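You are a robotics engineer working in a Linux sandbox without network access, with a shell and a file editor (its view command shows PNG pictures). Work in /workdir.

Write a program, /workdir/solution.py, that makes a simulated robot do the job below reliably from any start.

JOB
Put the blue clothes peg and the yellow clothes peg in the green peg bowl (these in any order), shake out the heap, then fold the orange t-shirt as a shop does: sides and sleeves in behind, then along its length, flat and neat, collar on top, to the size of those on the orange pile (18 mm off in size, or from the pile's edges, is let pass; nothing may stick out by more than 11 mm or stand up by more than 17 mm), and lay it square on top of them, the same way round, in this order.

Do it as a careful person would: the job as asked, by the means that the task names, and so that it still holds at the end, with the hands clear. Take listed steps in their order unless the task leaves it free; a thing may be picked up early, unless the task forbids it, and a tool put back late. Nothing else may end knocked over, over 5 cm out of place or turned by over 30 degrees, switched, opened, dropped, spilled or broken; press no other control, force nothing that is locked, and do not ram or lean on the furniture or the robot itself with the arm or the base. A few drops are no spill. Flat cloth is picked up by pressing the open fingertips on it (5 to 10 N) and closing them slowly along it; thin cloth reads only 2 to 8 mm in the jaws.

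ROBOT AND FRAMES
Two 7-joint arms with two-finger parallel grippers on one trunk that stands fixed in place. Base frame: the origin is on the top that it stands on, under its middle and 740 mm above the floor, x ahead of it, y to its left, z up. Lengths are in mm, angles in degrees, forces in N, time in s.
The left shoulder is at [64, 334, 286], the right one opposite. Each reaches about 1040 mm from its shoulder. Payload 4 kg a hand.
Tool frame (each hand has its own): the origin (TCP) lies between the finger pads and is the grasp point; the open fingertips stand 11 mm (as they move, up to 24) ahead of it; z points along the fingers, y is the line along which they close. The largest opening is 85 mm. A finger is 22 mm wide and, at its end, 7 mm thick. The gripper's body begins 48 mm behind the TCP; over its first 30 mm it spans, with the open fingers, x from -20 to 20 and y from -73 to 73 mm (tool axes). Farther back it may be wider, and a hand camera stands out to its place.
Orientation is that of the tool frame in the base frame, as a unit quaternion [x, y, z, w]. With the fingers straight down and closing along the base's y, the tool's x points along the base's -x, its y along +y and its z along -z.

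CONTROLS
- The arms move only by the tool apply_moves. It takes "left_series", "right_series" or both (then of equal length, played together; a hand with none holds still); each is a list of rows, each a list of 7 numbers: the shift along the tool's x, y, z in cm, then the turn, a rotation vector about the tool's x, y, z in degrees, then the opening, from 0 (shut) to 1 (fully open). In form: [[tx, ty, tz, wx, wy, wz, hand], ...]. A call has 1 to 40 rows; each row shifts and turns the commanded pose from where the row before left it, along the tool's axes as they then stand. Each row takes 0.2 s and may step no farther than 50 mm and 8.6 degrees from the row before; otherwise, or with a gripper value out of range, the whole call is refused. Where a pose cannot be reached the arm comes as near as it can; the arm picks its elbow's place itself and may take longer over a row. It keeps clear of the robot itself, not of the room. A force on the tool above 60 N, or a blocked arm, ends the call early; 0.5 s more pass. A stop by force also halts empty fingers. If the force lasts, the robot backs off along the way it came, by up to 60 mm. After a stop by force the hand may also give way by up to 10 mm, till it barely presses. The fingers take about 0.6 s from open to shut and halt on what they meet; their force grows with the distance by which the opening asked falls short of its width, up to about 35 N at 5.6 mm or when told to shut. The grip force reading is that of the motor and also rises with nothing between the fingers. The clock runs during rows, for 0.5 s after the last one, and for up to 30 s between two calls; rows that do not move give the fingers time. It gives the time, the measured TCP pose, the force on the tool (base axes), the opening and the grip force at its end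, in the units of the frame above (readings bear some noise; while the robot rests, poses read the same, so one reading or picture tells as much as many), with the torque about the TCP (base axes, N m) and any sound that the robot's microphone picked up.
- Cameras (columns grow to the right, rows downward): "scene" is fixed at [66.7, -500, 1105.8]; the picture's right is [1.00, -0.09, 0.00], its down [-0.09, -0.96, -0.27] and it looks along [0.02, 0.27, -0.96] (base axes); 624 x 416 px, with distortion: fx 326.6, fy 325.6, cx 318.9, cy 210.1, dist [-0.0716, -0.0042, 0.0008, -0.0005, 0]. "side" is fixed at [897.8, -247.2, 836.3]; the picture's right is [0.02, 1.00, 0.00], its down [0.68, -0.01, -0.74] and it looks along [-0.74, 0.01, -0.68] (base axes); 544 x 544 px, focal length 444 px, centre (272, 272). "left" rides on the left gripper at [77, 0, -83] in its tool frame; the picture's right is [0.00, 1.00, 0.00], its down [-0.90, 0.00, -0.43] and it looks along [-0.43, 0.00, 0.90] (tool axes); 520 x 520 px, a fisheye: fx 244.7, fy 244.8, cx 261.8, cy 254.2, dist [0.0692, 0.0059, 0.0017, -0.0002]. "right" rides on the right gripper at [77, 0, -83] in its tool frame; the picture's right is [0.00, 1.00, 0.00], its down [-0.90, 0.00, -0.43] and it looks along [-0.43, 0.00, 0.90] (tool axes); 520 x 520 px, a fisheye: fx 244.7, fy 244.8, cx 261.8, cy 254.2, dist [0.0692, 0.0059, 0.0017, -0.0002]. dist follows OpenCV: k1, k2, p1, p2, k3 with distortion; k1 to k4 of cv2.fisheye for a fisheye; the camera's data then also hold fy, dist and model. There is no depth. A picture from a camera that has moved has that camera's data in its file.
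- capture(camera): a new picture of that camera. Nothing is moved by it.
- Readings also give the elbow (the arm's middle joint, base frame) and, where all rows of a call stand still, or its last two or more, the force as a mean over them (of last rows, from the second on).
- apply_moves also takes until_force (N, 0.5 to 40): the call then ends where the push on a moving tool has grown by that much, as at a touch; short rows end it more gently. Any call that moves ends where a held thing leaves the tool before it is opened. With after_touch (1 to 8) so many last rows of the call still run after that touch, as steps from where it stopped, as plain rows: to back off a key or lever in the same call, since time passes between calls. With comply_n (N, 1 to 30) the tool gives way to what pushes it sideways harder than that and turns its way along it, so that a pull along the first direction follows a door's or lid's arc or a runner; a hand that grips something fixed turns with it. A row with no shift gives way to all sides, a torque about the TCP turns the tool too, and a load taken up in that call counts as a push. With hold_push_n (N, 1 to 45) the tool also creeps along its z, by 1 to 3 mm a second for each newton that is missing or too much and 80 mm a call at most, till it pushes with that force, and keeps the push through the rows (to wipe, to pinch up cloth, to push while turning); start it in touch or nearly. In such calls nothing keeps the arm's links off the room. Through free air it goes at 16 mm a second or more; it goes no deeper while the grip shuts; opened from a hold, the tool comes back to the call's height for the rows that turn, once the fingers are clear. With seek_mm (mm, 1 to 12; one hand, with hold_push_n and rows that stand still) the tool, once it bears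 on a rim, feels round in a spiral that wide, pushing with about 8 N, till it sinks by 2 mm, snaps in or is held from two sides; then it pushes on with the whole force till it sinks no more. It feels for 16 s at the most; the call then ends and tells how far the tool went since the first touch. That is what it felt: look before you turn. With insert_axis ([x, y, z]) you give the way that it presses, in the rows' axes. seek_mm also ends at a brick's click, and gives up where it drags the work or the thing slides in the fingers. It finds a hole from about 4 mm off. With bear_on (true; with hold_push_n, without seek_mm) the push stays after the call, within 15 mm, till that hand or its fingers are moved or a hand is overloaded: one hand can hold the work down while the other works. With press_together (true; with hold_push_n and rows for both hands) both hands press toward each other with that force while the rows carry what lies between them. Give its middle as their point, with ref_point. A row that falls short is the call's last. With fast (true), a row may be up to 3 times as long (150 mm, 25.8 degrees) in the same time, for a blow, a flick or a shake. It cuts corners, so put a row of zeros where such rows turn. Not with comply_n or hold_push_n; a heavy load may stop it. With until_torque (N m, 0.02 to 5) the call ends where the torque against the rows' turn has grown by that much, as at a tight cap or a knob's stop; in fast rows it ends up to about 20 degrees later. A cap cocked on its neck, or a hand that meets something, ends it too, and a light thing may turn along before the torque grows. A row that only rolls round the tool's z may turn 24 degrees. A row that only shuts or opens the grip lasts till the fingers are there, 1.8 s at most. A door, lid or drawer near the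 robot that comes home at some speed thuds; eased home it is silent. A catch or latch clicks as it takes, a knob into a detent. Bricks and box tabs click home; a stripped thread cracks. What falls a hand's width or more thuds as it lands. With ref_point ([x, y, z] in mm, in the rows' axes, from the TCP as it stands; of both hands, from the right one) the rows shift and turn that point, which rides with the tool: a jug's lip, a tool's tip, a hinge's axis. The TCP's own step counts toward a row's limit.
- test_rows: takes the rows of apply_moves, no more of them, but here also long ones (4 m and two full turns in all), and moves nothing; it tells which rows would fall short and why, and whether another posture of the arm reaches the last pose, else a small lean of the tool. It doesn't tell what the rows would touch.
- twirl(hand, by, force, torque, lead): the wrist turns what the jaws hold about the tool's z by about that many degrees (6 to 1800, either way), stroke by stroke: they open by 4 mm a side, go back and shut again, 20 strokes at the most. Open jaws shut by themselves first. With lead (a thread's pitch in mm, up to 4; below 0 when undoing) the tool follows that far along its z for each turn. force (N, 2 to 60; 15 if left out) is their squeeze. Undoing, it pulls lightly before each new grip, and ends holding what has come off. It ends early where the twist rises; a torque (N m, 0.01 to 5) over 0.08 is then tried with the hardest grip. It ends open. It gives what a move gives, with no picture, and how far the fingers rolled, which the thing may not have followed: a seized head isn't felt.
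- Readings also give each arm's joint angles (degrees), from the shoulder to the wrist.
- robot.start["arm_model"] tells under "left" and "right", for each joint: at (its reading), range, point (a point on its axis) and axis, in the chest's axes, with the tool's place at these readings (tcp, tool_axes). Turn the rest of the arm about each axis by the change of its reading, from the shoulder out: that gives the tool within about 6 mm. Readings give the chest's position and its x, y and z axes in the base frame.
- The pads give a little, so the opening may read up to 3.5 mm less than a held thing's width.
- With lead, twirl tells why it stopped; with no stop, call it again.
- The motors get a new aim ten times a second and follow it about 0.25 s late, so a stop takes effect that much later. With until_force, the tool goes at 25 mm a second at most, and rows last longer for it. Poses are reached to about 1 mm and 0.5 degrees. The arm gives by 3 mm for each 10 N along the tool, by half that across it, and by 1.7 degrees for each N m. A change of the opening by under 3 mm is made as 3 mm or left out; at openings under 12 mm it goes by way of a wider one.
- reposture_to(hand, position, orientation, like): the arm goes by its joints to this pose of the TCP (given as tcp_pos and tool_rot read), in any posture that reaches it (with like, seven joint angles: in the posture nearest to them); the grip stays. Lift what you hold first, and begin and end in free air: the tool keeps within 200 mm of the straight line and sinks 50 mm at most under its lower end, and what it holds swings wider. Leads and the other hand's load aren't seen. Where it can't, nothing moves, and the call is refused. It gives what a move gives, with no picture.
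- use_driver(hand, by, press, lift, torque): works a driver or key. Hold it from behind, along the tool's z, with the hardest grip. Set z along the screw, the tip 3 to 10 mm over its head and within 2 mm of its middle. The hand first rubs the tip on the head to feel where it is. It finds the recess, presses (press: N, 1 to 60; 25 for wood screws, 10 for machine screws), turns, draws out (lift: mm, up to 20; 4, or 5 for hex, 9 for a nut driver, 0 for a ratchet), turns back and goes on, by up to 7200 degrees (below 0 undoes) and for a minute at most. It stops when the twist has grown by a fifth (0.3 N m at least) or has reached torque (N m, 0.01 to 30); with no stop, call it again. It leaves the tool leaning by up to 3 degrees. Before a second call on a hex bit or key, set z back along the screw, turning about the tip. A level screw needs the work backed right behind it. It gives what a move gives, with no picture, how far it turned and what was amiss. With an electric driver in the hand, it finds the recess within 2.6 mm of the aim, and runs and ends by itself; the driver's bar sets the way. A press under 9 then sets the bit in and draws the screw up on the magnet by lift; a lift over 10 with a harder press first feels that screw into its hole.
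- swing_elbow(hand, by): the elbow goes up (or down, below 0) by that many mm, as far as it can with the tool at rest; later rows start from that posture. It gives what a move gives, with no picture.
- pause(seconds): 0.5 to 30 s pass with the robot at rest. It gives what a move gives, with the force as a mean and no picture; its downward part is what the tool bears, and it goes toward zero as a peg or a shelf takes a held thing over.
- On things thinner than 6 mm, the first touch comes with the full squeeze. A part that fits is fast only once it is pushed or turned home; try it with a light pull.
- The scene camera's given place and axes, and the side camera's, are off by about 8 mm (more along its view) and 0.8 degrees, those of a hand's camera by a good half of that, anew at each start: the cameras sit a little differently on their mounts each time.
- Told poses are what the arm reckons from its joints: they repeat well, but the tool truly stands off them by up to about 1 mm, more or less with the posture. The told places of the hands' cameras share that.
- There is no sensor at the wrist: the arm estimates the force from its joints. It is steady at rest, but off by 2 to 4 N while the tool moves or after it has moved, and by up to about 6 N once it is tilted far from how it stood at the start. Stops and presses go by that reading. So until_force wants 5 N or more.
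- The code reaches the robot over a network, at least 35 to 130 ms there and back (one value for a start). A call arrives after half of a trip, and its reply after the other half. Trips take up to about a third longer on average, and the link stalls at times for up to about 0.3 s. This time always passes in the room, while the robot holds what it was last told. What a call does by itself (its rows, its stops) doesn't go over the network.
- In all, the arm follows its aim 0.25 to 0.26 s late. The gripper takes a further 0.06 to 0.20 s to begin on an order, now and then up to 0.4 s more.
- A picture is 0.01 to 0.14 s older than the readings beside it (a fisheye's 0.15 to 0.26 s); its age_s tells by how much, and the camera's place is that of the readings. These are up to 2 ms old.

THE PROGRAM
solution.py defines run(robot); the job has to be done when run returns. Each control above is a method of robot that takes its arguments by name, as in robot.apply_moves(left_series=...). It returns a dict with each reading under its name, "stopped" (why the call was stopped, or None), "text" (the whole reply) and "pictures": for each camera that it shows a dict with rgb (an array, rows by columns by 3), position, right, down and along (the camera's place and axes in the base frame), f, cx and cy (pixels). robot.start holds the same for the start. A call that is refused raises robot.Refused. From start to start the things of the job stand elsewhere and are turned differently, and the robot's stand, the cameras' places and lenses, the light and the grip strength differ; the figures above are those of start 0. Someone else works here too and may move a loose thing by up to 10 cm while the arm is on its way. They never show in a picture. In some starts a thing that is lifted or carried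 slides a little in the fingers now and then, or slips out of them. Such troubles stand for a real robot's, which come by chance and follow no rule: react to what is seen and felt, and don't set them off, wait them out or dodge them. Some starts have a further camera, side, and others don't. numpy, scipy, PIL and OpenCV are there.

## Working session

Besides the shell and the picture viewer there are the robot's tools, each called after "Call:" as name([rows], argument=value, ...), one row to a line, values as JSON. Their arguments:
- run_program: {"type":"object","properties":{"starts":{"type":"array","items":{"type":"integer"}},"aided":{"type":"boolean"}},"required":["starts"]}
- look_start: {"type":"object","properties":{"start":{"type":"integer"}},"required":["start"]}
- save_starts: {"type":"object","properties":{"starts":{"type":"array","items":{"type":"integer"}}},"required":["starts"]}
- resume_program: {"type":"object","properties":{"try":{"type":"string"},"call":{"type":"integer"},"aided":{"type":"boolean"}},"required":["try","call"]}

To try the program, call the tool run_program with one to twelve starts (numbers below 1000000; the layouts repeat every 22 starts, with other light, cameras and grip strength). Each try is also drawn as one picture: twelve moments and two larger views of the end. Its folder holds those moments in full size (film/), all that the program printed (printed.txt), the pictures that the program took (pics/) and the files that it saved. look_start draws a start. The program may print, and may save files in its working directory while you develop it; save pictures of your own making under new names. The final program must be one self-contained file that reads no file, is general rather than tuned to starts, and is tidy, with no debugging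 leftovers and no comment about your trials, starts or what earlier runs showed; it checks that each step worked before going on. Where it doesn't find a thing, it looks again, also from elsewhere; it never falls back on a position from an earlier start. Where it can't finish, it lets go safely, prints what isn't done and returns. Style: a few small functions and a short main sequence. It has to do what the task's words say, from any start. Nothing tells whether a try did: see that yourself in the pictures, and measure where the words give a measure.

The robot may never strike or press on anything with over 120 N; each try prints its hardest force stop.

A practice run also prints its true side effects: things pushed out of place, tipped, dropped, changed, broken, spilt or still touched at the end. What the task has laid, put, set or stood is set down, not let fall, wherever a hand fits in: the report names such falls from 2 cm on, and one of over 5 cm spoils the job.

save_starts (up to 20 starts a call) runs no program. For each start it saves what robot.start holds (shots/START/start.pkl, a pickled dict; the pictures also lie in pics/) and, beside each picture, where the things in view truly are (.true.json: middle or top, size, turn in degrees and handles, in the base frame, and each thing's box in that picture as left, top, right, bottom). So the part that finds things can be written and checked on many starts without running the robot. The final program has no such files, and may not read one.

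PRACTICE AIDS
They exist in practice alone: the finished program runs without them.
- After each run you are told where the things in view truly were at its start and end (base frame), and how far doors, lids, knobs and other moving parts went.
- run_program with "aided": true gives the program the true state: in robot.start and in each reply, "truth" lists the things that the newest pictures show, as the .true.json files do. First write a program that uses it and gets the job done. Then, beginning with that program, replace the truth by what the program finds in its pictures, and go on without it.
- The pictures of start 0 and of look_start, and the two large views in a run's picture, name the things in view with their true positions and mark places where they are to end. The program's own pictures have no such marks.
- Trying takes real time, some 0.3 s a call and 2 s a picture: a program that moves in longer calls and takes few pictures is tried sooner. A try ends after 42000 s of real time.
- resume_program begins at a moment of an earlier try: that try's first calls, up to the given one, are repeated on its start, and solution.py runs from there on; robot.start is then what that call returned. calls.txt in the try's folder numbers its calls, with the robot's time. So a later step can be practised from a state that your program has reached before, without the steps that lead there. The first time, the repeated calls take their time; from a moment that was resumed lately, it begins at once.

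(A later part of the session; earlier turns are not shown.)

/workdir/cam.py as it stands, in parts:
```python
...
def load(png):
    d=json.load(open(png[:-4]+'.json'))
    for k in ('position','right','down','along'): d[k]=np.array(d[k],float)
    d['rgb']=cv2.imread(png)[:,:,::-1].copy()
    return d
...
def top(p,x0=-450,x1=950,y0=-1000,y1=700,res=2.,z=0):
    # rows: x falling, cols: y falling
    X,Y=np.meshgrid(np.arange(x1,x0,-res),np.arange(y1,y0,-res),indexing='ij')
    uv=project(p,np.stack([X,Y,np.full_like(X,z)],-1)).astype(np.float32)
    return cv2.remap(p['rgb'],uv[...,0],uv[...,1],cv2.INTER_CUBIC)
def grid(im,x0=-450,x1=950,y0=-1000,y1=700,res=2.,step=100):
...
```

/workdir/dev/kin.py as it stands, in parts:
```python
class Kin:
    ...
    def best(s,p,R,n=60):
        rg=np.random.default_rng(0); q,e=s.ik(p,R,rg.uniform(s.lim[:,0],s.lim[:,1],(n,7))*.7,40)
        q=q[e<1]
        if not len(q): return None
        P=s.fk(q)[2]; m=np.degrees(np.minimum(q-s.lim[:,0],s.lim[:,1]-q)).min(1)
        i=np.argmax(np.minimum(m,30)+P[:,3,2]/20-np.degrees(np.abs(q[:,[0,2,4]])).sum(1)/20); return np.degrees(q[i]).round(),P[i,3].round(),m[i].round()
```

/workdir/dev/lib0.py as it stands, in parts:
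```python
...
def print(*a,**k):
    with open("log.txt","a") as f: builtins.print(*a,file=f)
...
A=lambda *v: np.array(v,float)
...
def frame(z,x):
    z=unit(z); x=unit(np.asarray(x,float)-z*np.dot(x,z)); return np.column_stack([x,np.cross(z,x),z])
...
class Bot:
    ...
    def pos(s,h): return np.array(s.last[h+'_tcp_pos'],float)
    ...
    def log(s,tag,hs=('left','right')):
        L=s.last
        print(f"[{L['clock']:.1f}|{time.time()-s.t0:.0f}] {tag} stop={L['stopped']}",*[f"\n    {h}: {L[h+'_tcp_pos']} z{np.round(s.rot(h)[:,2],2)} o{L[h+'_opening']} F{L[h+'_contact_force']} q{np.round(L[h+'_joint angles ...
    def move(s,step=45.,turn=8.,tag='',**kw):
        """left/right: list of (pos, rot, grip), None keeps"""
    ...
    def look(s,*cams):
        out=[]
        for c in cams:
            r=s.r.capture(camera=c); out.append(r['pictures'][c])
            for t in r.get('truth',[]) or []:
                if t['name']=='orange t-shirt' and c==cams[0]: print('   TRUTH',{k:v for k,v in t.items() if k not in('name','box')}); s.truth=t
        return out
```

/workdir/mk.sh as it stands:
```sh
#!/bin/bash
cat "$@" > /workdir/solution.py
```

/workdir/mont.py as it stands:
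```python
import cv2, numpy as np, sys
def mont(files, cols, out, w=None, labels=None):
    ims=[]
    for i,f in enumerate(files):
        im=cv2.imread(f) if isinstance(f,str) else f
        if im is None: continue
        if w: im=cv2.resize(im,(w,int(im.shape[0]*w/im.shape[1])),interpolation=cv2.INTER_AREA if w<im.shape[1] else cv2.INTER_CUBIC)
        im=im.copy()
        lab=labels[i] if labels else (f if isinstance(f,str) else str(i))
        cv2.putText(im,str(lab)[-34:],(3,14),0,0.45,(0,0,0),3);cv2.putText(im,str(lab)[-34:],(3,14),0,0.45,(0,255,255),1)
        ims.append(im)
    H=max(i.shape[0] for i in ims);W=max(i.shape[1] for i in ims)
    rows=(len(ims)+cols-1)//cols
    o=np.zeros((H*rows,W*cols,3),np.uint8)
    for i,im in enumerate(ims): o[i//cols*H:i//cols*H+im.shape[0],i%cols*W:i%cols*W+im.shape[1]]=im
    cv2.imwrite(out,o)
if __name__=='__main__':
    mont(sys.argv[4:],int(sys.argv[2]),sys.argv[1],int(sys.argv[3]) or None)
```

```bash
cd /workdir; ls runs/006_start0; cat runs/006_start0/log.txt | cut -c1-400; python3 mont.py pics/t.png 3 0 $(for s in 0 2 3; do ls runs/006_start$s/pics/*_left.png | tail -2;  ls runs/006_start$s/pics/*_scene.png | tail -1; done)
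```

```text
calls.txt
film
film.png
log.txt
pics
printed.txt
solution.py
[4.2|2] over n=18 err=[1.1, 4.7] stop=None 
    left: [549.9, 50.8, 450.7] z[ 0.23 -0.93  0.28] o85.2 F[1.4, 0.7, -1.0] q[ -12   37  -15  111 -106   89  150] 
    right: [404.2, -598.0, 309.8] z[ 0.   -0.01 -1.  ] o85.2 F[-0.5, -0.2, -0.2] q[   4   62  120   86  -60  117 -175]
[12.4|10] over n=37 err=[2.4] stop=None 
    right: [0.9, -596.8, 25.9] z[ 0.    0.01 -1.  ] o43.2 F[0.2, 0.3, 6.8] q[-78  35  34 139 -60  22  75]
[14.8|33] shut n=1 err=[2.3] stop=None 
    right: [0.7, -597.2, 28.2] z[ 0.01 -0.   -1.  ] o6.0 F[1.1, -1.0, 13.7] q[-78  34  34 139 -60  22  75]
clock: 14.8
left_tcp_pos: [549.8, 50.6, 450.4]
left_tool_rot: [0.471, -0.37, 0.63, 0.494]
left_contact_force: [1.2, 0.3, -0.9]
left_mean force: [1.26, 0.27, -0.84]
left_torque: [0.14, 0.08, -0.23]
left_opening: 85.2
left_grip_force: 0.2
left_joint angles: [-12.0, 37.3, -15.4, 110.5, -105.4, 88.8, 150.1]
left_elbow: [307.1, 387.8, 622.0]
right_tcp_pos: [0.7, -597.2, 28.2]
right_tool_rot: [-0.707, 0.708, -0.002, 0.002]
right_contact_force: [1.1, -1.0, 13.7]
right_mean force: [2.2, -0.37, 11.41]
right_torque: [0.02, -0.02, 0.31]
right_opening: 6.0
right_grip_force: 25.1
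right_joint angles: [-77.6, 34.2, 34.4, 139.4, -59.9, 21.9, 75.1]
right_elbow: [104.9, -564.9, 632.1]
right joints allow a turn about the tool's z of: [270.0, -240.0]
chest position: [0.0, 0.1, 285.8]
chest axes: [[1.0, 0.0, 0.0], [0.0, 1.0, -0.0003], [0.0, 0.0003, 1.0]]
[21.8|97] up n=30 err=[8.2] stop=None 
    right: [684.5, -401.2, 743.2] z[ 0.89 -0.   -0.45] o5.2 F[1.6, -1.4, 0.2] q[ -2  14  17  39 -20  66  13]
   TRUTH {'centre': [732.0, -414.0, 610.0], 'corners': [[829.0, -370.0, 476.0], [714.0, -311.0, 603.0], [668.0, -476.0, 652.0], [727.0, -496.0, 590.0]], 'top_z': 763.0, 'own_corners': [[714.0, -311.0, 603.0], [721.0, -381.0, 647.0], [706.0, -399.0, 712.0], [810.0, -390.0, 375.0]], 'lies_open': 0.1, 'neck': [732.0, -364.0, 516.0]}
[24.6|124] pause stop=None 
    left: [549.8, 50.5, 450.3] z[ 0.23 -0.93  0.28] o85.2 F[1.3, 0.4, -0.9] q[ -12   37  -15  110 -105   89  150] 
    right: [684.1, -402.0, 742.8] z[ 0.89  0.   -0.45] o5.2 F[1.0, -1.9, 0.7] q[ -2  14  17  39 -21  66  14]
   TRUTH {'centre': [732.0, -416.0, 610.0], 'corners': [[826.0, -372.0, 470.0], [708.0, -316.0, 603.0], [669.0, -479.0, 652.0], [729.0, -499.0, 592.0]], 'top_z': 763.0, 'own_corners': [[708.0, -316.0, 603.0], [720.0, -383.0, 646.0], [706.0, -399.0, 711.0], [810.0, -392.0, 375.0]], 'lies_open': 0.1, 'neck': [733.0, -369.0, 515.0]}
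```

View /workdir/pics/t.png

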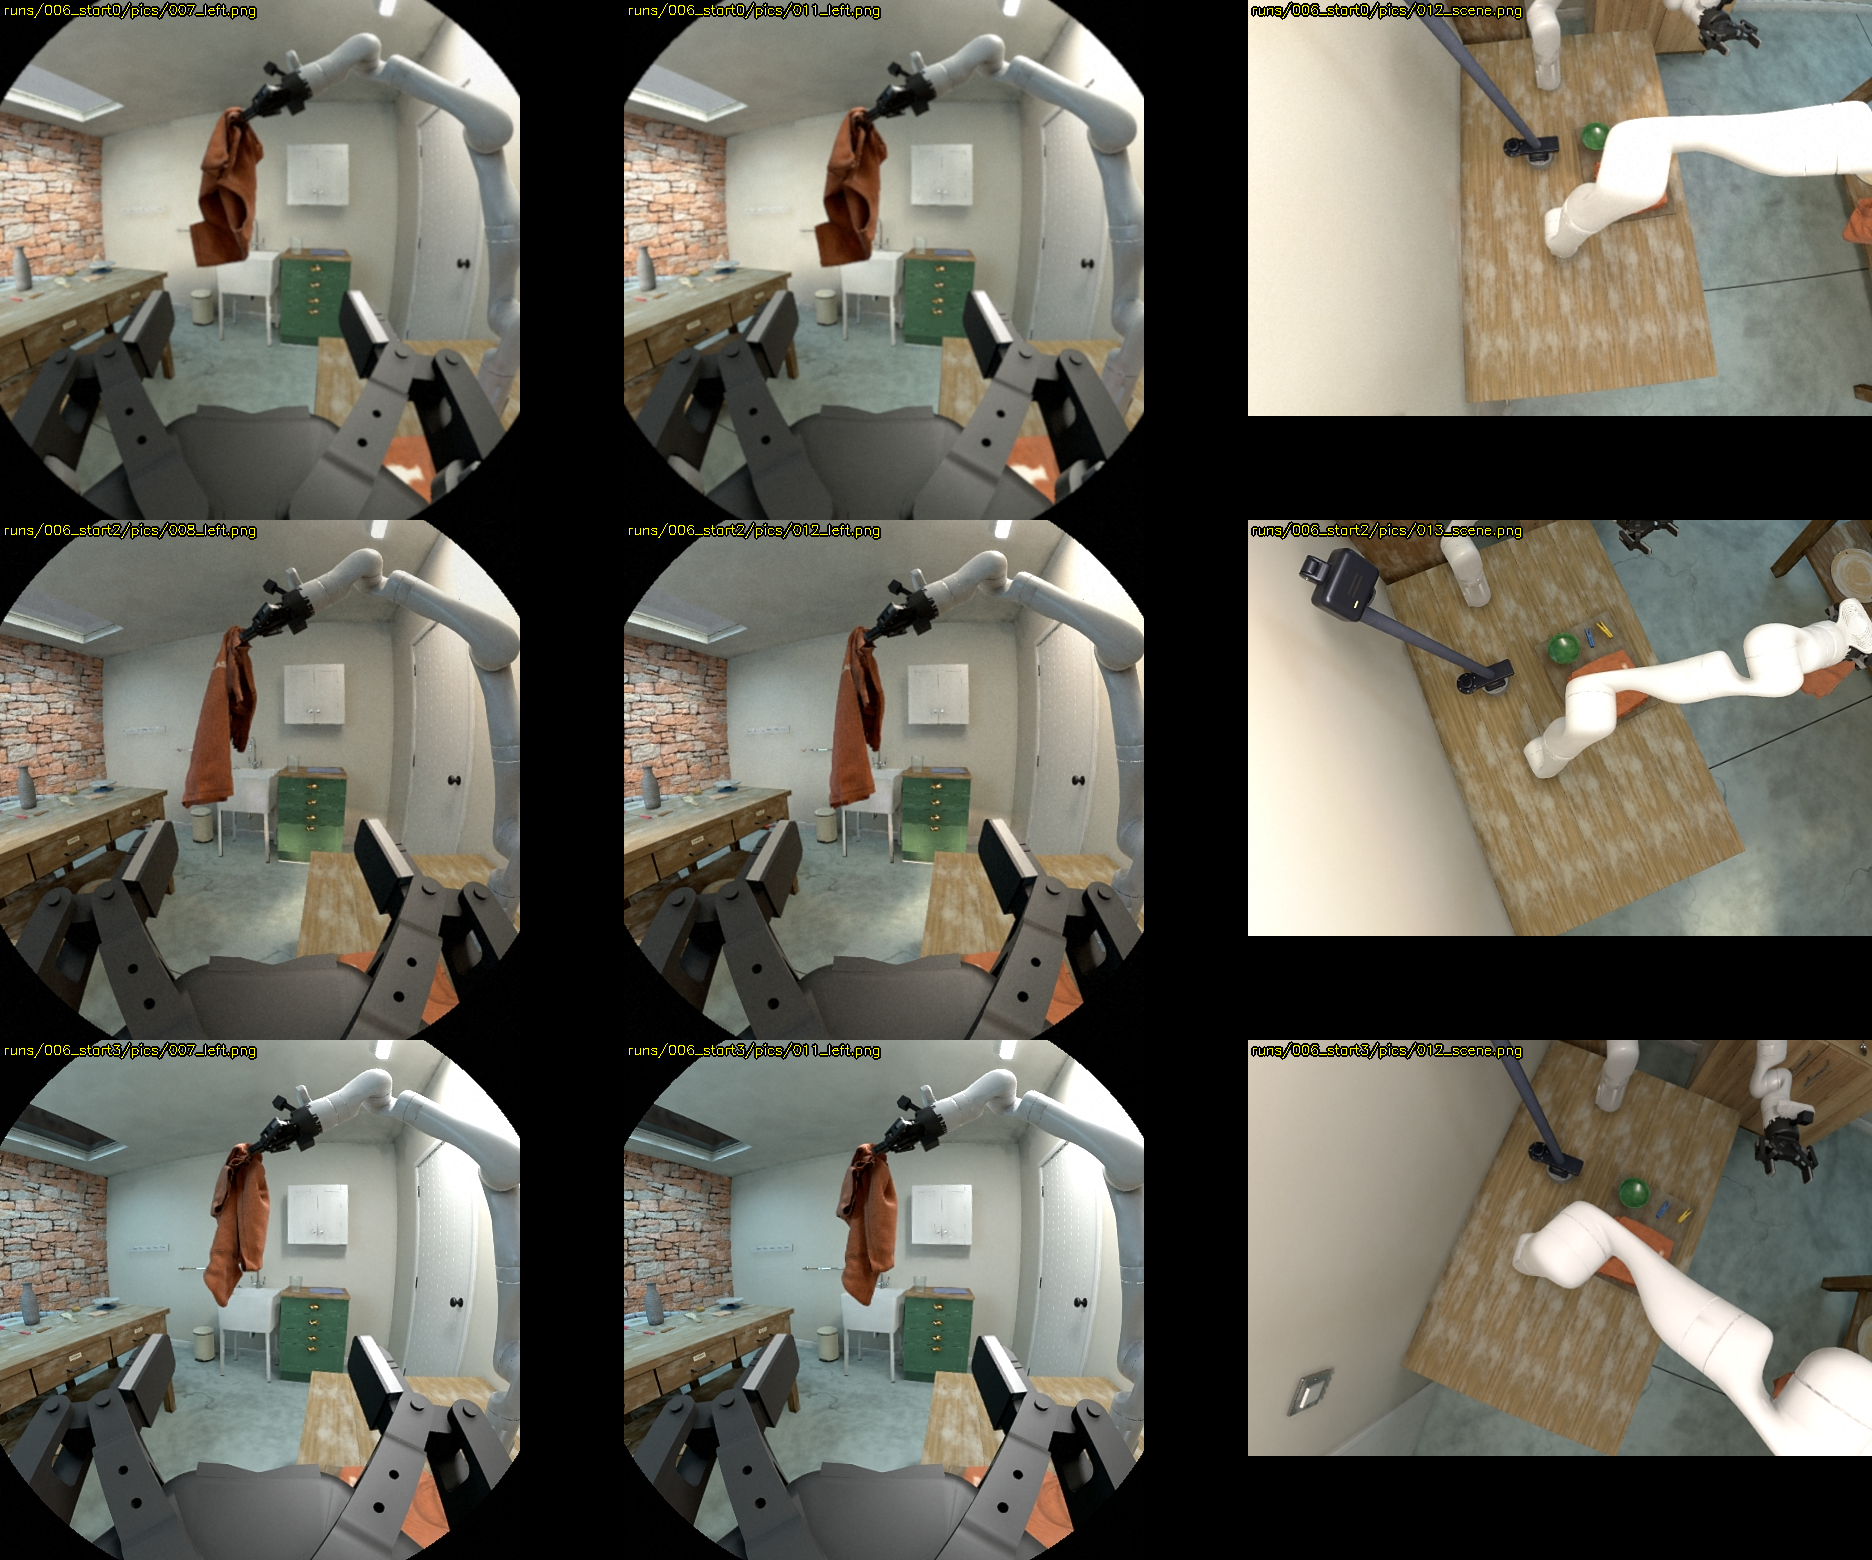

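```bash
cd /workdir; python3 - <<'E'
from cam import *; from mont import mont
ims=[]
for f in ('runs/006_start0/pics/011_left.png','runs/006_start2/pics/012_left.png','runs/006_start3/pics/011_left.png'):
    ims.append(cv2.resize(cv2.imread(f)[90:300,160:310],None,fx=3,fy=3,interpolation=cv2.INTER_CUBIC))
p=load('shots/0/pics/000_left.png'); k=dict(x0=130,x1=480,y0=-290,y1=0,res=.6)
ims.append(grid(top(p,z=53,**k),step=50,**k))
mont(ims,4,'pics/t.png')
E
```

```text
(no output)
```

View /workdir/pics/t.png

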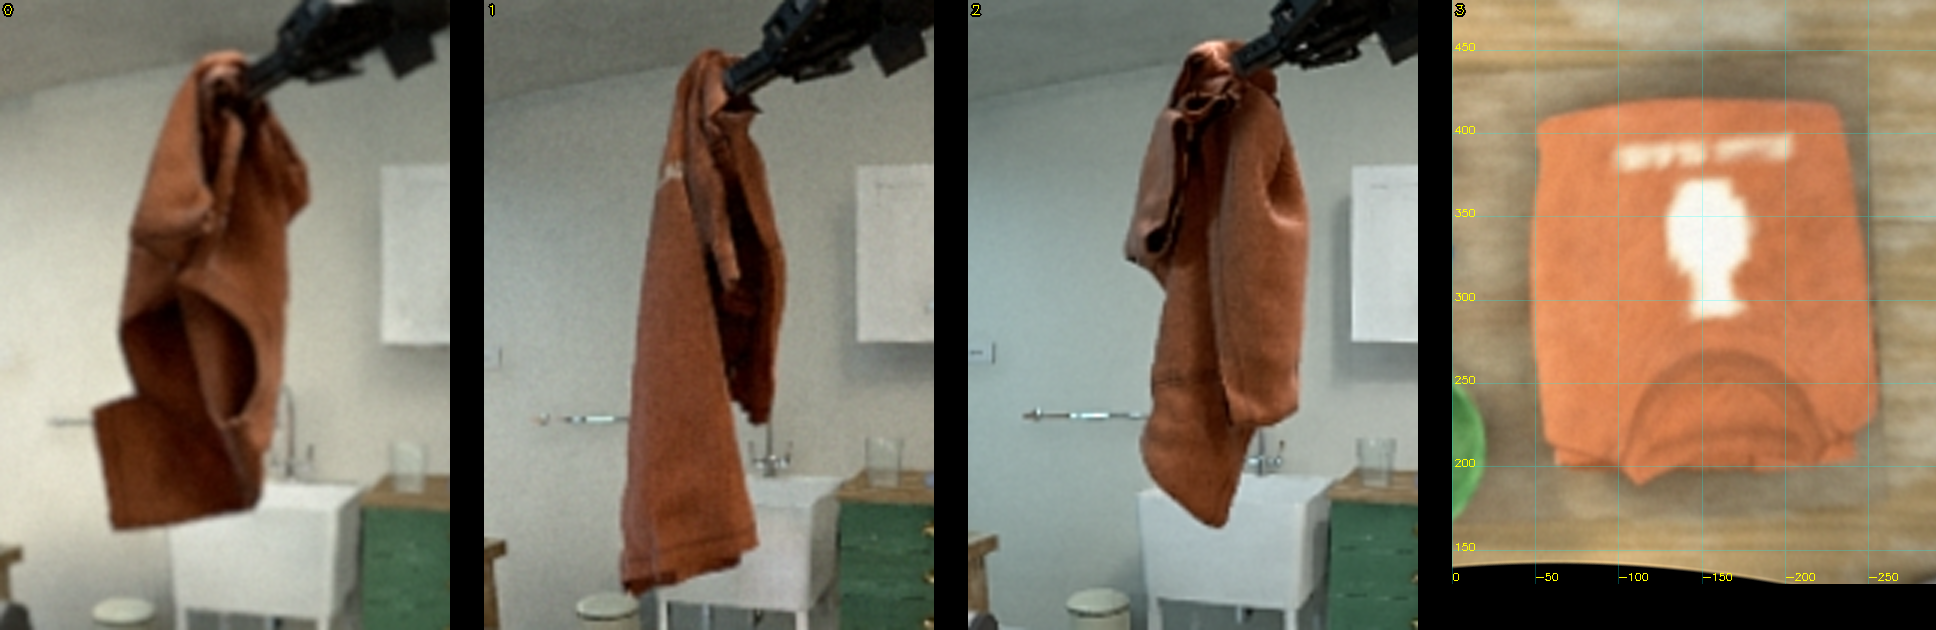

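```bash
cd /workdir; python3 - <<'E'
import pickle
d=pickle.load(open('shots/0/start.pkl','rb'))
open('dev/model.py','w').write('MODEL='+repr(d['arm_model'])+'\n'+'''
KIN={h:Kin(MODEL[h]) for h in MODEL}
def aim(az,el=0,roll=0):
    a,e=np.radians([az,el]); z=A(np.cos(a)*np.cos(e),np.sin(a)*np.cos(e),np.sin(e))
    return frame(z,A(-np.cos(a)*np.sin(e),-np.sin(a)*np.sin(e),np.cos(e)))@Rot.from_euler('z',roll,degrees=True).as_matrix()
def goto(b,h,p,R):
    q=KIN[h].best(p,R); print('  best',q)
    b.last=b.r.reposture_to(hand=h,position=[float(v) for v in p],orientation=[float(v) for v in Rot.from_matrix(R).as_quat()],like=[float(v) for v in q[0]]); b.log('goto',[h])
''')
E
cat > k.py <<'E'
exec(open('dev/lib0.py').read()); exec(open('dev/kin.py').read()); exec(open('dev/model.py').read()); print=builtins.print
E
python3 - <<'E'
exec(open('k.py').read())
for z,els in ((720,(-30,0)),(400,(0,30)),(200,(0,20))):
  for el in els:
    print('z',z,'el',el)
    for az in range(-150,91,30): 
        r=KIN['left'].best(A(450,0,z),aim(az,el)); print('  ',az,r if r is None else (r[0].astype(int).tolist(),r[1].astype(int).tolist(),int(r[2])))
E
```

```text
z 720 el -30
   -150 None
   -120 None
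   -90 ([-12, 31, -80, 29, -3, 92, 38], [263, 384, 651], 25)
   -60 ([11, 1, -10, 56, -35, 72, 34], [71, 334, 706], 45)
   -30 ([9, -1, -40, 58, 17, 65, -18], [49, 339, 706], 52)
   0 ([92, 13, 37, 44, 40, 87, -46], [64, 229, 694], 30)
   30 None
   60 None
   90 None
z 720 el 0
   -150 None
   -120 ([-11, 54, -99, 35, -15, 88, 56], [388, 406, 539], 29)
   -90 ([-16, 12, -25, 75, 96, -82, -94], [140, 359, 698], 35)
   -60 ([5, -10, -7, 96, -88, 48, 85], [-10, 342, 701], 49)
   -30 ([-7, -19, -38, 98, -6, 7, -6], [-83, 320, 682], 47)
   0 ([71, 4, -6, 84, 90, 77, -87], [74, 307, 706], 40)
   30 ([-77, -46, -85, 51, 25, 74, -59], [-23, 32, 571], 43)
   60 None
   90 None
z 400 el 0
   -150 ([-1, 79, -82, 39, -15, 112, 86], [471, 348, 374], 5)
   -120 ([-15, 51, -40, 81, -56, 88, 120], [374, 418, 552], 29)
   -90 ([-11, 31, -19, 114, 91, -79, -36], [269, 376, 648], 31)
   -60 ([4, 17, -13, 140, 47, -71, -14], [184, 327, 688], 5)
   -30 ([29, 17, -31, 144, -30, -76, 18], [168, 278, 689], 1)
   0 ([61, 26, -20, 123, -76, -92, 33], [156, 171, 664], 22)
   30 ([100, 44, 41, 94, -117, -80, 54], [14, 37, 584], 37)
   60 ([94, 74, 83, 57, 17, 97, -88], [46, -77, 393], 20)
   90 None
z 400 el 30
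   -150 ([-2, 103, -111, 54, -9, 97, 77], [470, 360, 195], 20)
   -120 ([-15, 70, -48, 87, 114, -91, -46], [439, 438, 433], 26)
   -90 ([-21, 63, -44, 115, 89, -81, -8], [405, 469, 483], 30)
   -60 ([1, 54, -26, 138, 51, -111, 23], [401, 328, 532], 6)
   -30 ([84, 62, 47, 144, -42, -110, -45], [106, -39, 482], 1)
   0 ([86, 51, 22, 125, -72, -102, 0], [92, 1, 546], 15)
   30 ([101, 66, 50, 99, 72, 84, -144], [-5, -52, 451], 31)
   60 ([-88, -96, -84, 65, 22, 87, -89], [37, -87, 237], 30)
   90 None
z 200 el 0
   -150 ([-1, 94, -75, 41, -4, 110, 104], [480, 350, 263], 7)
   -120 ([-10, 69, -29, 82, -52, 84, 140], [446, 401, 437], 33)
   -90 ([-16, 62, -27, 115, 95, -67, -7], [415, 438, 485], 30)
   -60 ([10, 62, -6, 142, 49, -102, 21], [425, 271, 486], 3)
   -30 None
   0 ([75, 57, -1, 125, -76, -91, -2], [154, -11, 514], 20)
   30 ([84, 62, 13, 94, -111, -87, 27], [103, -40, 482], 30)
   60 ([93, 89, 72, 59, 9, 95, -105], [51, -91, 288], 22)
   90 None
z 200 el 20
   -150 ([1, 105, -81, 37, -13, 115, 101], [468, 336, 183], 2)
   -120 ([-9, 83, -32, 78, -57, 95, 145], [471, 402, 341], 22)
   -90 ([-14, 78, -26, 108, 97, -84, 2], [458, 433, 374], 33)
   -60 ([-7, 86, -27, 130, 68, -99, 44], [475, 390, 319], 15)
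   -30 ([86, 90, 34, 136, -61, -106, -58], [99, -89, 279], 9)
   0 ([86, 75, 16, 118, -83, -97, -14], [96, -75, 393], 20)
   30 ([92, 79, 29, 90, -115, -89, 24], [51, -83, 365], 28)
   60 ([91, 102, 77, 55, 16, 100, -105], [61, -81, 195], 17)
   90 None
```

```bash
cd /workdir; cat > dev/e3.py <<'E'
def grab(b,h,p,R,depth=22):
    goto(b,h,p-R[:,2]*130,R)
    b.look(h)
    return R
def run(robot):
    b=Bot(robot)
    b.move(right=(A(500,0,720),aim(45,-20)),left=(A(500,300,400),aim(-60,10)),tag='centre')
    b.look('side')
    R=aim(-90,20)
    grab(b,'left',A(*b.truth['own_corners'][0])+A(0,0,15),R)
    p=A(*b.truth['own_corners'][0])
    b.move(left=[(p+A(0,0,12),R,.6),(None,None,0.)],tag='grab')
    b.look('left','side')
    b.move(right=[(None,None,1.),(A(400,-250,720),)],tag='release')
    b.move(left=(A(500,0,720),aim(-90,0)),right=(A(420,-330,550),aim(75,20)),tag='raise')
    b.look('right','side')
    b.move(left=(None,aim(-45,0)),tag='turn')
    b.look('right','side')
    R=aim(80,10)
    grab(b,'right',A(*b.truth['own_corners'][1])+A(0,0,15),R)
E
./mk.sh dev/lib0.py dev/kin.py dev/model.py dev/e3.py
```

```text
(no output)
```

Call:
resume_program(try="006_start2", call=11, aided=true)

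```text
start 2: the program crashed; ended at 31 s after 3 calls; force stops 0; side effects: class tee is still touched; picture: runs/007_start2/film.png
truly, at the start (base frame, mm): blue clothes peg middle [363.0, 19.0, 20.0], turned 83.0 degrees; green peg bowl middle [260.0, 8.0, 32.0], turned -84.0 degrees; yellow clothes peg middle [423.0, 24.0, 20.0], turned 107.0 degrees; orange t-shirt middle [141.0, -650.0, 35.0], its own corners (two of the hem, then the upper outer ends) [[221.0, -653.0, 2.0], [145.0, -674.0, 2.0], [122.0, -551.0, 1.0], [203.0, -721.0, 3.0]], the middle of its top edge [47.0, -601.0, 2.0], 18% lying open; folded orange t-shirt middle [344.0, -175.0, 43.0], turned 96.0 degrees; folded orange t-shirt middle [340.0, -182.0, 22.0], turned 93.0 degrees; shirt board middle [333.0, -109.0, 6.0], turned 95.0 degrees
truly, at the end (base frame, mm): blue clothes peg middle [363.0, 19.0, 20.0], turned 83.0 degrees; green peg bowl middle [260.0, 8.0, 32.0], turned -84.0 degrees; yellow clothes peg middle [423.0, 24.0, 20.0], turned 107.0 degrees; orange t-shirt middle [534.0, 36.0, 539.0], its own corners (two of the hem, then the upper outer ends) [[584.0, 103.0, 309.0], [563.0, 52.0, 333.0], [504.0, 4.0, 537.0], [525.0, -21.0, 458.0]], the middle of its top edge [524.0, 4.0, 697.0], 10% lying open
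Traceback (most recent call last):
  File "solution.py", line 97, in run
    grab(b,'left',A(*b.truth['own_corners'][0])+A(0,0,15),R)
    ~~~~^^^^^^^^^^^^^^^^^^^^^^^^^^^^^^^^^^^^^^^^^^^^^^^^^^^^
  File "solution.py", line 89, in grab
    goto(b,h,p-R[:,2]*130,R)
    ~~~~^^^^^^^^^^^^^^^^^^^^
  File "solution.py", line 87, in goto
    b.last=b.r.reposture_to(hand=h,position=[float(v) for v in p],orientation=[float(v) for v in Rot.from_matrix(R).as_quat()],like=[float(v) for v in q[0]]); b.log('goto',[h])
           ~~~~~~~~~~~~~~~~^^^^^^^^^^^^^^^^^^^^^^^^^^^^^^^^^^^^^^^^^^^^^^^^^^^^^^^^^^^^^^^^^^^^^^^^^^^^^^^^^^^^^^^^^^^^^^^^^^^^^^^^^^^^^^^^^^^^^^^^^^^^^^^^^^
Refused: it found no way there; nothing moved
```

```bash
cd /workdir; cat > show.sh <<'E'
#!/bin/bash
# show.sh run cols width
R=$(ls -d runs/$1* | head -1)
sed -e "s/'corners': \[\[[^a-z]*//" -e 's/\.0\([],]\)/\1/g' $R/log.txt | cut -c1-260
python3 mont.py pics/t.png ${2:-4} ${3:-480} $(ls $R/pics/*.png | grep -v /000_)
E
chmod +x show.sh; ./show.sh 007
```

```text
[30.5|24] centre n=10 err=[0.7, 2] stop=None 
    left: [500, 300.7, 400.1] z[ 0.49 -0.85  0.17] o85.2 F[-2.1, -1.4, -1.6] q[-39  35   0 120 -86 103 155] 
    right: [499.4, -1.6, 718.9] z[ 0.66  0.67 -0.34] o4.3 F[1.3, -2.3, -1.3] q[ 28  -4   1  71 -23  46  23]
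   TRUTH {'centre': [537, 30, 539], top_z': 744, 'own_corners': [[597, 87, 308], [571, 36, 334], [507, 0, 538], [527, -27, 459]], 'lies_open': 0.1, 'neck': [524, 4, 697]}
  best (array([-43.,  83., -53.,  77., 131., -81., -49.]), array([360., 620., 342.]), np.float64(36.0))
```

View /workdir/pics/t.png

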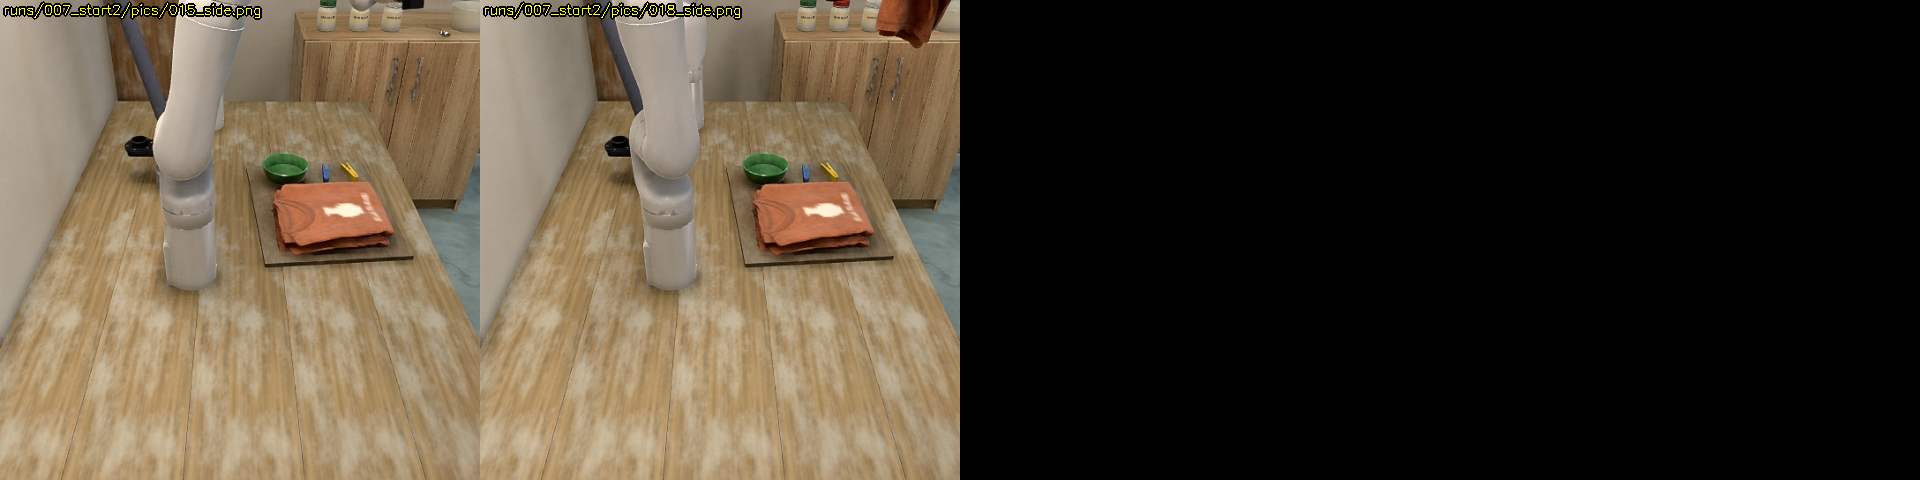

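```bash
cd /workdir; cat > dev/e3.py <<'E'
def run(robot):
    b=Bot(robot)
    b.move(right=(A(450,-50,720),aim(45,-20)),left=(A(500,300,350),aim(-80,0,-90)),tag='centre')
    R=aim(-90,10,180)
    b.move(left=(A(530,200,320),R),tag='pre')
    b.look('left')
    p=A(*b.truth['own_corners'][0])
    b.move(left=[(p+A(0,80,12),R,.8),(p+A(0,-5,12),R,.8),(None,None,0.)],tag='grab')
    b.look('left')
    b.move(right=[(None,None,1.),(A(380,-250,720),)],tag='release')
    b.move(left=(A(480,0,720),aim(-90,0,90)),right=(A(440,-330,550),aim(75,10,90)),tag='raise')
    b.move(left=(None,aim(-90,0,180)),right=(A(440,-330,420),aim(80,-10,180)),tag='raise')
    b.look('right')
    b.move(left=(None,aim(-50,0,-120)),tag='turn')
    b.look('right')
E
./mk.sh dev/lib0.py dev/kin.py dev/model.py dev/e3.py
```

```text
(no output)
```

Call:
resume_program(try="006_start2", call=11, aided=true)

```text
start 2: the program ran to its end; ended at 48 s after 11 calls; force stops 0; side effects: class tee is still touched; picture: runs/008_start2/film.png
truly, at the start (base frame, mm): blue clothes peg middle [363.0, 19.0, 20.0], turned 83.0 degrees; green peg bowl middle [260.0, 8.0, 32.0], turned -84.0 degrees; yellow clothes peg middle [423.0, 24.0, 20.0], turned 107.0 degrees; orange t-shirt middle [141.0, -650.0, 35.0], its own corners (two of the hem, then the upper outer ends) [[221.0, -653.0, 2.0], [145.0, -674.0, 2.0], [122.0, -551.0, 1.0], [203.0, -721.0, 3.0]], the middle of its top edge [47.0, -601.0, 2.0], 18% lying open; folded orange t-shirt middle [344.0, -175.0, 43.0], turned 96.0 degrees; folded orange t-shirt middle [340.0, -182.0, 22.0], turned 93.0 degrees; shirt board middle [333.0, -109.0, 6.0], turned 95.0 degrees
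truly, at the end (base frame, mm): blue clothes peg middle [363.0, 19.0, 20.0], turned 83.0 degrees; green peg bowl middle [260.0, 8.0, 32.0], turned -84.0 degrees; yellow clothes peg middle [423.0, 24.0, 20.0], turned 107.0 degrees; orange t-shirt middle [510.0, -15.0, 426.0], its own corners (two of the hem, then the upper outer ends) [[499.0, 4.0, 691.0], [474.0, 47.0, 422.0], [474.0, -13.0, 190.0], [581.0, -11.0, 371.0]], the middle of its top edge [507.0, 4.0, 253.0], 8% lying open; folded orange t-shirt middle [344.0, -175.0, 43.0], turned 96.0 degrees; folded orange t-shirt middle [340.0, -182.0, 22.0], turned 93.0 degrees
```

```bash
cd /workdir; ./show.sh 008; cat runs/008*/calls.txt | tail -3
```

```text
[30.2|25] centre n=12 err=[1.3, 1.6] stop=None 
    left: [500, 301.2, 349.4] z[ 0.17 -0.98 -0.  ] o85.2 F[-2.9, 0.7, -1] q[-37  42  -2 100 -69 104  54] 
    right: [448.5, -49.8, 719.4] z[ 0.66  0.67 -0.34] o4.3 F[0, -0.8, -1.4] q[ 24 -12   2  78 -29  50  28]
[33.3|50] pre n=12 err=[0.8] stop=None 
    left: [530.3, 199.5, 320.6] z[-0.   -0.98  0.18] o85.2 F[-2.6, -0.2, -0.8] q[-27  54 -11  95 -73 102 -32]
   TRUTH {'centre': [484, -17, 540], top_z': 744, 'own_corners': [[531, 47, 307], [515, -6, 333], [456, -49, 538], [476, -74, 459]], 'lies_open': 0.09, 'neck': [475, -45, 697]}
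[35.9|73] grab n=5 err=[1.1] stop=None 
    left: [530.6, 41.1, 319.5] z[ 0.   -0.98  0.17] o2.8 F[-3.7, -0.4, -1.8] q[-13  54 -17 101 -86  88 -27]
   TRUTH {'centre': [488, -21, 540], top_z': 744, 'own_corners': [[531, 27, 306], [532, -20, 335], [457, -50, 538], [477, -75, 459]], 'lies_open': 0.08, 'neck': [475, -45, 697]}
[38.4|95] release n=6 err=[1.4] stop=None 
    right: [378.9, -249.9, 719.2] z[ 0.66  0.67 -0.34] o85.2 F[-0.4, -1.4, 0.6] q[ 32 -27  32  81 -35  71  46]
[42.3|124] raise n=12 err=[21.9, 0.6] stop=None 
    left: [482.4, 3.2, 698.5] z[ 0.01 -1.    0.01] o2.8 F[-3.2, 0.5, -2] q[   0   15   -3   75  -90   86 -175] 
    right: [440.2, -329.4, 549.9] z[0.25 0.95 0.18] o85.2 F[-0.5, -2, 1.2] q[ 88 -42 105 104 -60  83  22]
[45.2|144] raise n=12 err=[0.6, 1] stop=None 
    left: [482.4, 3.7, 698.9] z[ 0. -1.  0.] o2.8 F[-4, -0.3, -1.9] q[ -1  15  -4  74 -89  87 -91] 
    right: [439.6, -330.9, 419.8] z[ 0.18  0.97 -0.18] o85.2 F[-0.6, -3.1, 0.9] q[102 -35 129 101 -47  90 -59]
   TRUTH {'centre': [483, -31, 431], top_z': 722, 'own_corners': [[483, -7, 683], [492, 45, 437], [463, 25, 207], [577, -49, 367]], 'lies_open': 0.09, 'neck': [500, -63, 250]}
[47.7|163] turn n=9 err=[0.9] stop=None 
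    left: [482.3, 3.3, 698.1] z[ 0.64 -0.77  0.  ] o2.8 F[-0.8, -0.7, -2.8] q[  7 -10 -11 100 -93  32 -29]
   TRUTH {'centre': [510, -15, 425], top_z': 713, 'own_corners': [[499, 4, 691], [473, 47, 421], [474, -13, 190], [581, -11, 371]], 'lies_open': 0.08, 'neck': [506, 3, 253]}
20 45.2 s capture
21 47.7 s apply_moves
22 47.8 s capture
```

View /workdir/pics/t.png

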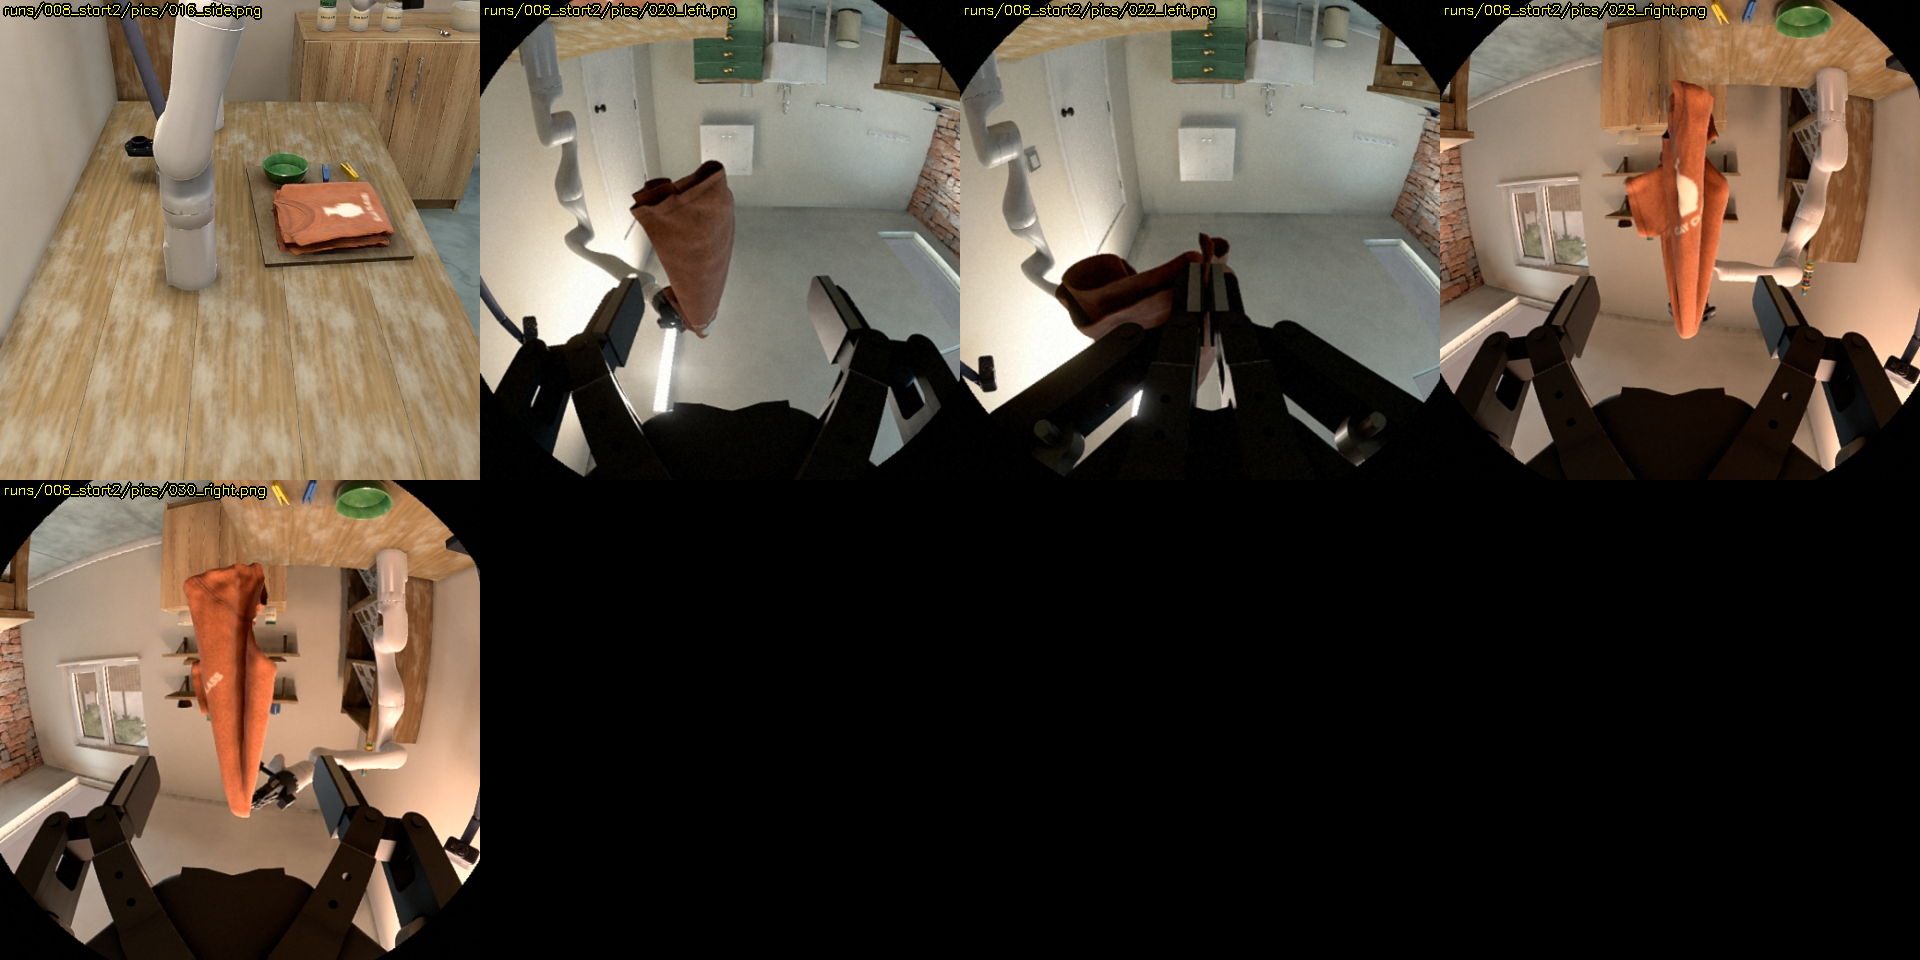

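```bash
cd /workdir; cat > dev/e4.py <<'E'
def run(robot):
    b=Bot(robot)
    b.move(left=(A(660,60,650),aim(25,0,-90)),right=(A(520,-150,400),aim(45,-10,180)),tag='turn')
    b.look('right')
    p=A(*b.truth['own_corners'][1]); R=aim(35,-10,180)
    b.move(right=[(p-R[:,2]*70+A(0,0,0),R,.8),(p+R[:,2]*10+A(0,0,0),R,.8),(None,None,0.)],tag='grab')
    b.look('right')
    b.move(left=(A(680,0,500),aim(-30,-30,-90)),right=(A(680,-200,480),aim(20,-30,90)),tag='spread')
    b.move(left=(A(660,20,350),aim(-30,-45,0)),right=(A(660,-240,350),aim(20,-45,0)),tag='spread')
    b.look('scene','side','right')
    for k in range(4):
        r=b.move(left=(b.pos('left')+A(0,15,0),),tag='stretch')
        if abs(r['right_contact_force'][1])>7: break
        print(r['right_contact_force'])
    b.look('scene','side','right')
E
./mk.sh dev/lib0.py dev/kin.py dev/model.py dev/e4.py
```

```text
(no output)
```

Call:
resume_program(try="008_start2", call=22, aided=true)

```text
start 2: the program ran to its end; ended at 64 s after 16 calls; force stops 0; side effects: class tee is still touched; picture: runs/009_start2/film.png
truly, at the start (base frame, mm): blue clothes peg middle [363.0, 19.0, 20.0], turned 83.0 degrees; green peg bowl middle [260.0, 8.0, 32.0], turned -84.0 degrees; yellow clothes peg middle [423.0, 24.0, 20.0], turned 107.0 degrees; orange t-shirt middle [141.0, -650.0, 35.0], its own corners (two of the hem, then the upper outer ends) [[221.0, -653.0, 2.0], [145.0, -674.0, 2.0], [122.0, -551.0, 1.0], [203.0, -721.0, 3.0]], the middle of its top edge [47.0, -601.0, 2.0], 18% lying open; folded orange t-shirt middle [344.0, -175.0, 43.0], turned 96.0 degrees; folded orange t-shirt middle [340.0, -182.0, 22.0], turned 93.0 degrees; shirt board middle [333.0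, -109.0, 6.0], turned 95.0 degrees
truly, at the end (base frame, mm): blue clothes peg middle [363.0, 19.0, 20.0], turned 83.0 degrees; green peg bowl middle [260.0, 8.0, 32.0], turned -84.0 degrees; yellow clothes peg middle [423.0, 24.0, 20.0], turned 107.0 degrees; orange t-shirt middle [665.0, 77.0, 26.0], its own corners (two of the hem, then the upper outer ends) [[673.0, 71.0, 352.0], [748.0, 61.0, 39.0], [708.0, 113.0, -202.0], [615.0, 30.0, -44.0]], the middle of its top edge [667.0, 69.0, -155.0], 9% lying open; folded orange t-shirt middle [344.0, -175.0, 43.0], turned 96.0 degrees
```

```bash
cd /workdir; ./show.sh 009 5 400; cat runs/009*/calls.txt | tail -1
```

```text
[51.1|25] turn n=11 err=[0.5, 0.9] stop=None 
    left: [660.5, 60.1, 650.2] z[0.9  0.43 0.  ] o2.8 F[0.9, -2.8, -0.8] q[-101  -64  -61   62  -32   46 -125] 
    right: [519.7, -149.9, 399.2] z[ 0.69  0.7  -0.18] o85.2 F[-0.2, -1.5, 0.9] q[ 116  -12  121  136 -113   52  -29]
   TRUTH {'centre': [692, 89, 376], top_z': 664, 'own_corners': [[664, 78, 651], [628, 64, 362], [694, 58, 136], [712, 150, 327]], 'lies_open': 0.08, 'neck': [662, 92, 208]}
[53.0|36] grab n=8 err=[101] stop=None 
    right: [564.2, 1.1, 378.5] z[ 0.79  0.59 -0.17] o67.6 F[-0.3, -1.4, -0.1] q[ 175  -20  142  130 -175   45    9]
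   TRUTH {'centre': [684, 84, 376], top_z': 664, 'own_corners': [[663, 78, 651], [618, 66, 364], [674, 50, 137], [711, 141, 326]], 'lies_open': 0.08, 'neck': [649, 88, 209]}
[56.6|56] spread n=11 err=[0.9, 0.6] stop=None 
    left: [680.3, 0.6, 499.4] z[ 0.75 -0.44 -0.5 ] o2.8 F[0.7, -1.1, -3.5] q[-124  -22 -130   78  -53   34  -47] 
    right: [680, -200.6, 480.1] z[ 0.81  0.29 -0.5 ] o0.0 F[-0.1, -0.7, 0.1] q[ 125  -33   85   95 -113  -35   49]
[59.6|71] spread n=12 err=[0.8, 0.8] stop=None 
    left: [659.2, 20.1, 349.8] z[ 0.61 -0.35 -0.71] o2.8 F[1.6, -1, -2.5] q[-136  -25 -148   86  -39   32   36] 
    right: [660.7, -240.1, 349.6] z[ 0.66  0.24 -0.71] o0.0 F[-0.3, 0.4, 1.1] q[ 129  -50   80  100 -102  -54  138]
   TRUTH {'centre': [665, 18, 24], top_z': 355, 'own_corners': [[674, 11, 350], [742, -17, 38], [707, 45, -205], [610, -24, -46]], 'lies_open': 0.09, 'neck': [664, 8, -157]}
[61.4|81] stretch n=1 err=[0.8] stop=None 
    left: [659, 34.8, 350.5] z[ 0.61 -0.35 -0.71] o2.8 F[1.9, -0.9, -3.7] q[-137  -24 -149   88  -40   32   39]
[0.3, 0.1, 0.8]
[62.1|84] stretch n=1 err=[1.5] stop=None 
    left: [658.3, 49, 351.5] z[ 0.61 -0.35 -0.71] o2.8 F[0.4, -1.6, -2.4] q[-139  -23 -149   89  -42   32   41]
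[0.2, 0.1, 0.9]
[63.0|88] stretch n=1 err=[1.3] stop=None 
    left: [659.4, 64.5, 351.1] z[ 0.61 -0.35 -0.71] o2.8 F[0.3, -0.1, -3.1] q[-141  -22 -149   90  -43   33   44]
[0.2, 0.1, 0.6]
[63.8|92] stretch n=1 err=[0.9] stop=None 
    left: [658.6, 79.2, 351.3] z[ 0.61 -0.35 -0.71] o2.8 F[0.7, -0.6, -3.1] q[-141  -22 -147   91  -47   34   48]
[0.3, 0.3, 1]
   TRUTH {'centre': [667, 74, 26], top_z': 356, 'own_corners': [[673, 71, 352], [748, 57, 39], [710, 103, -202], [616, 27, -43]], 'lies_open': 0.09, 'neck': [668, 63, -155]}
38 63.9 s capture
```

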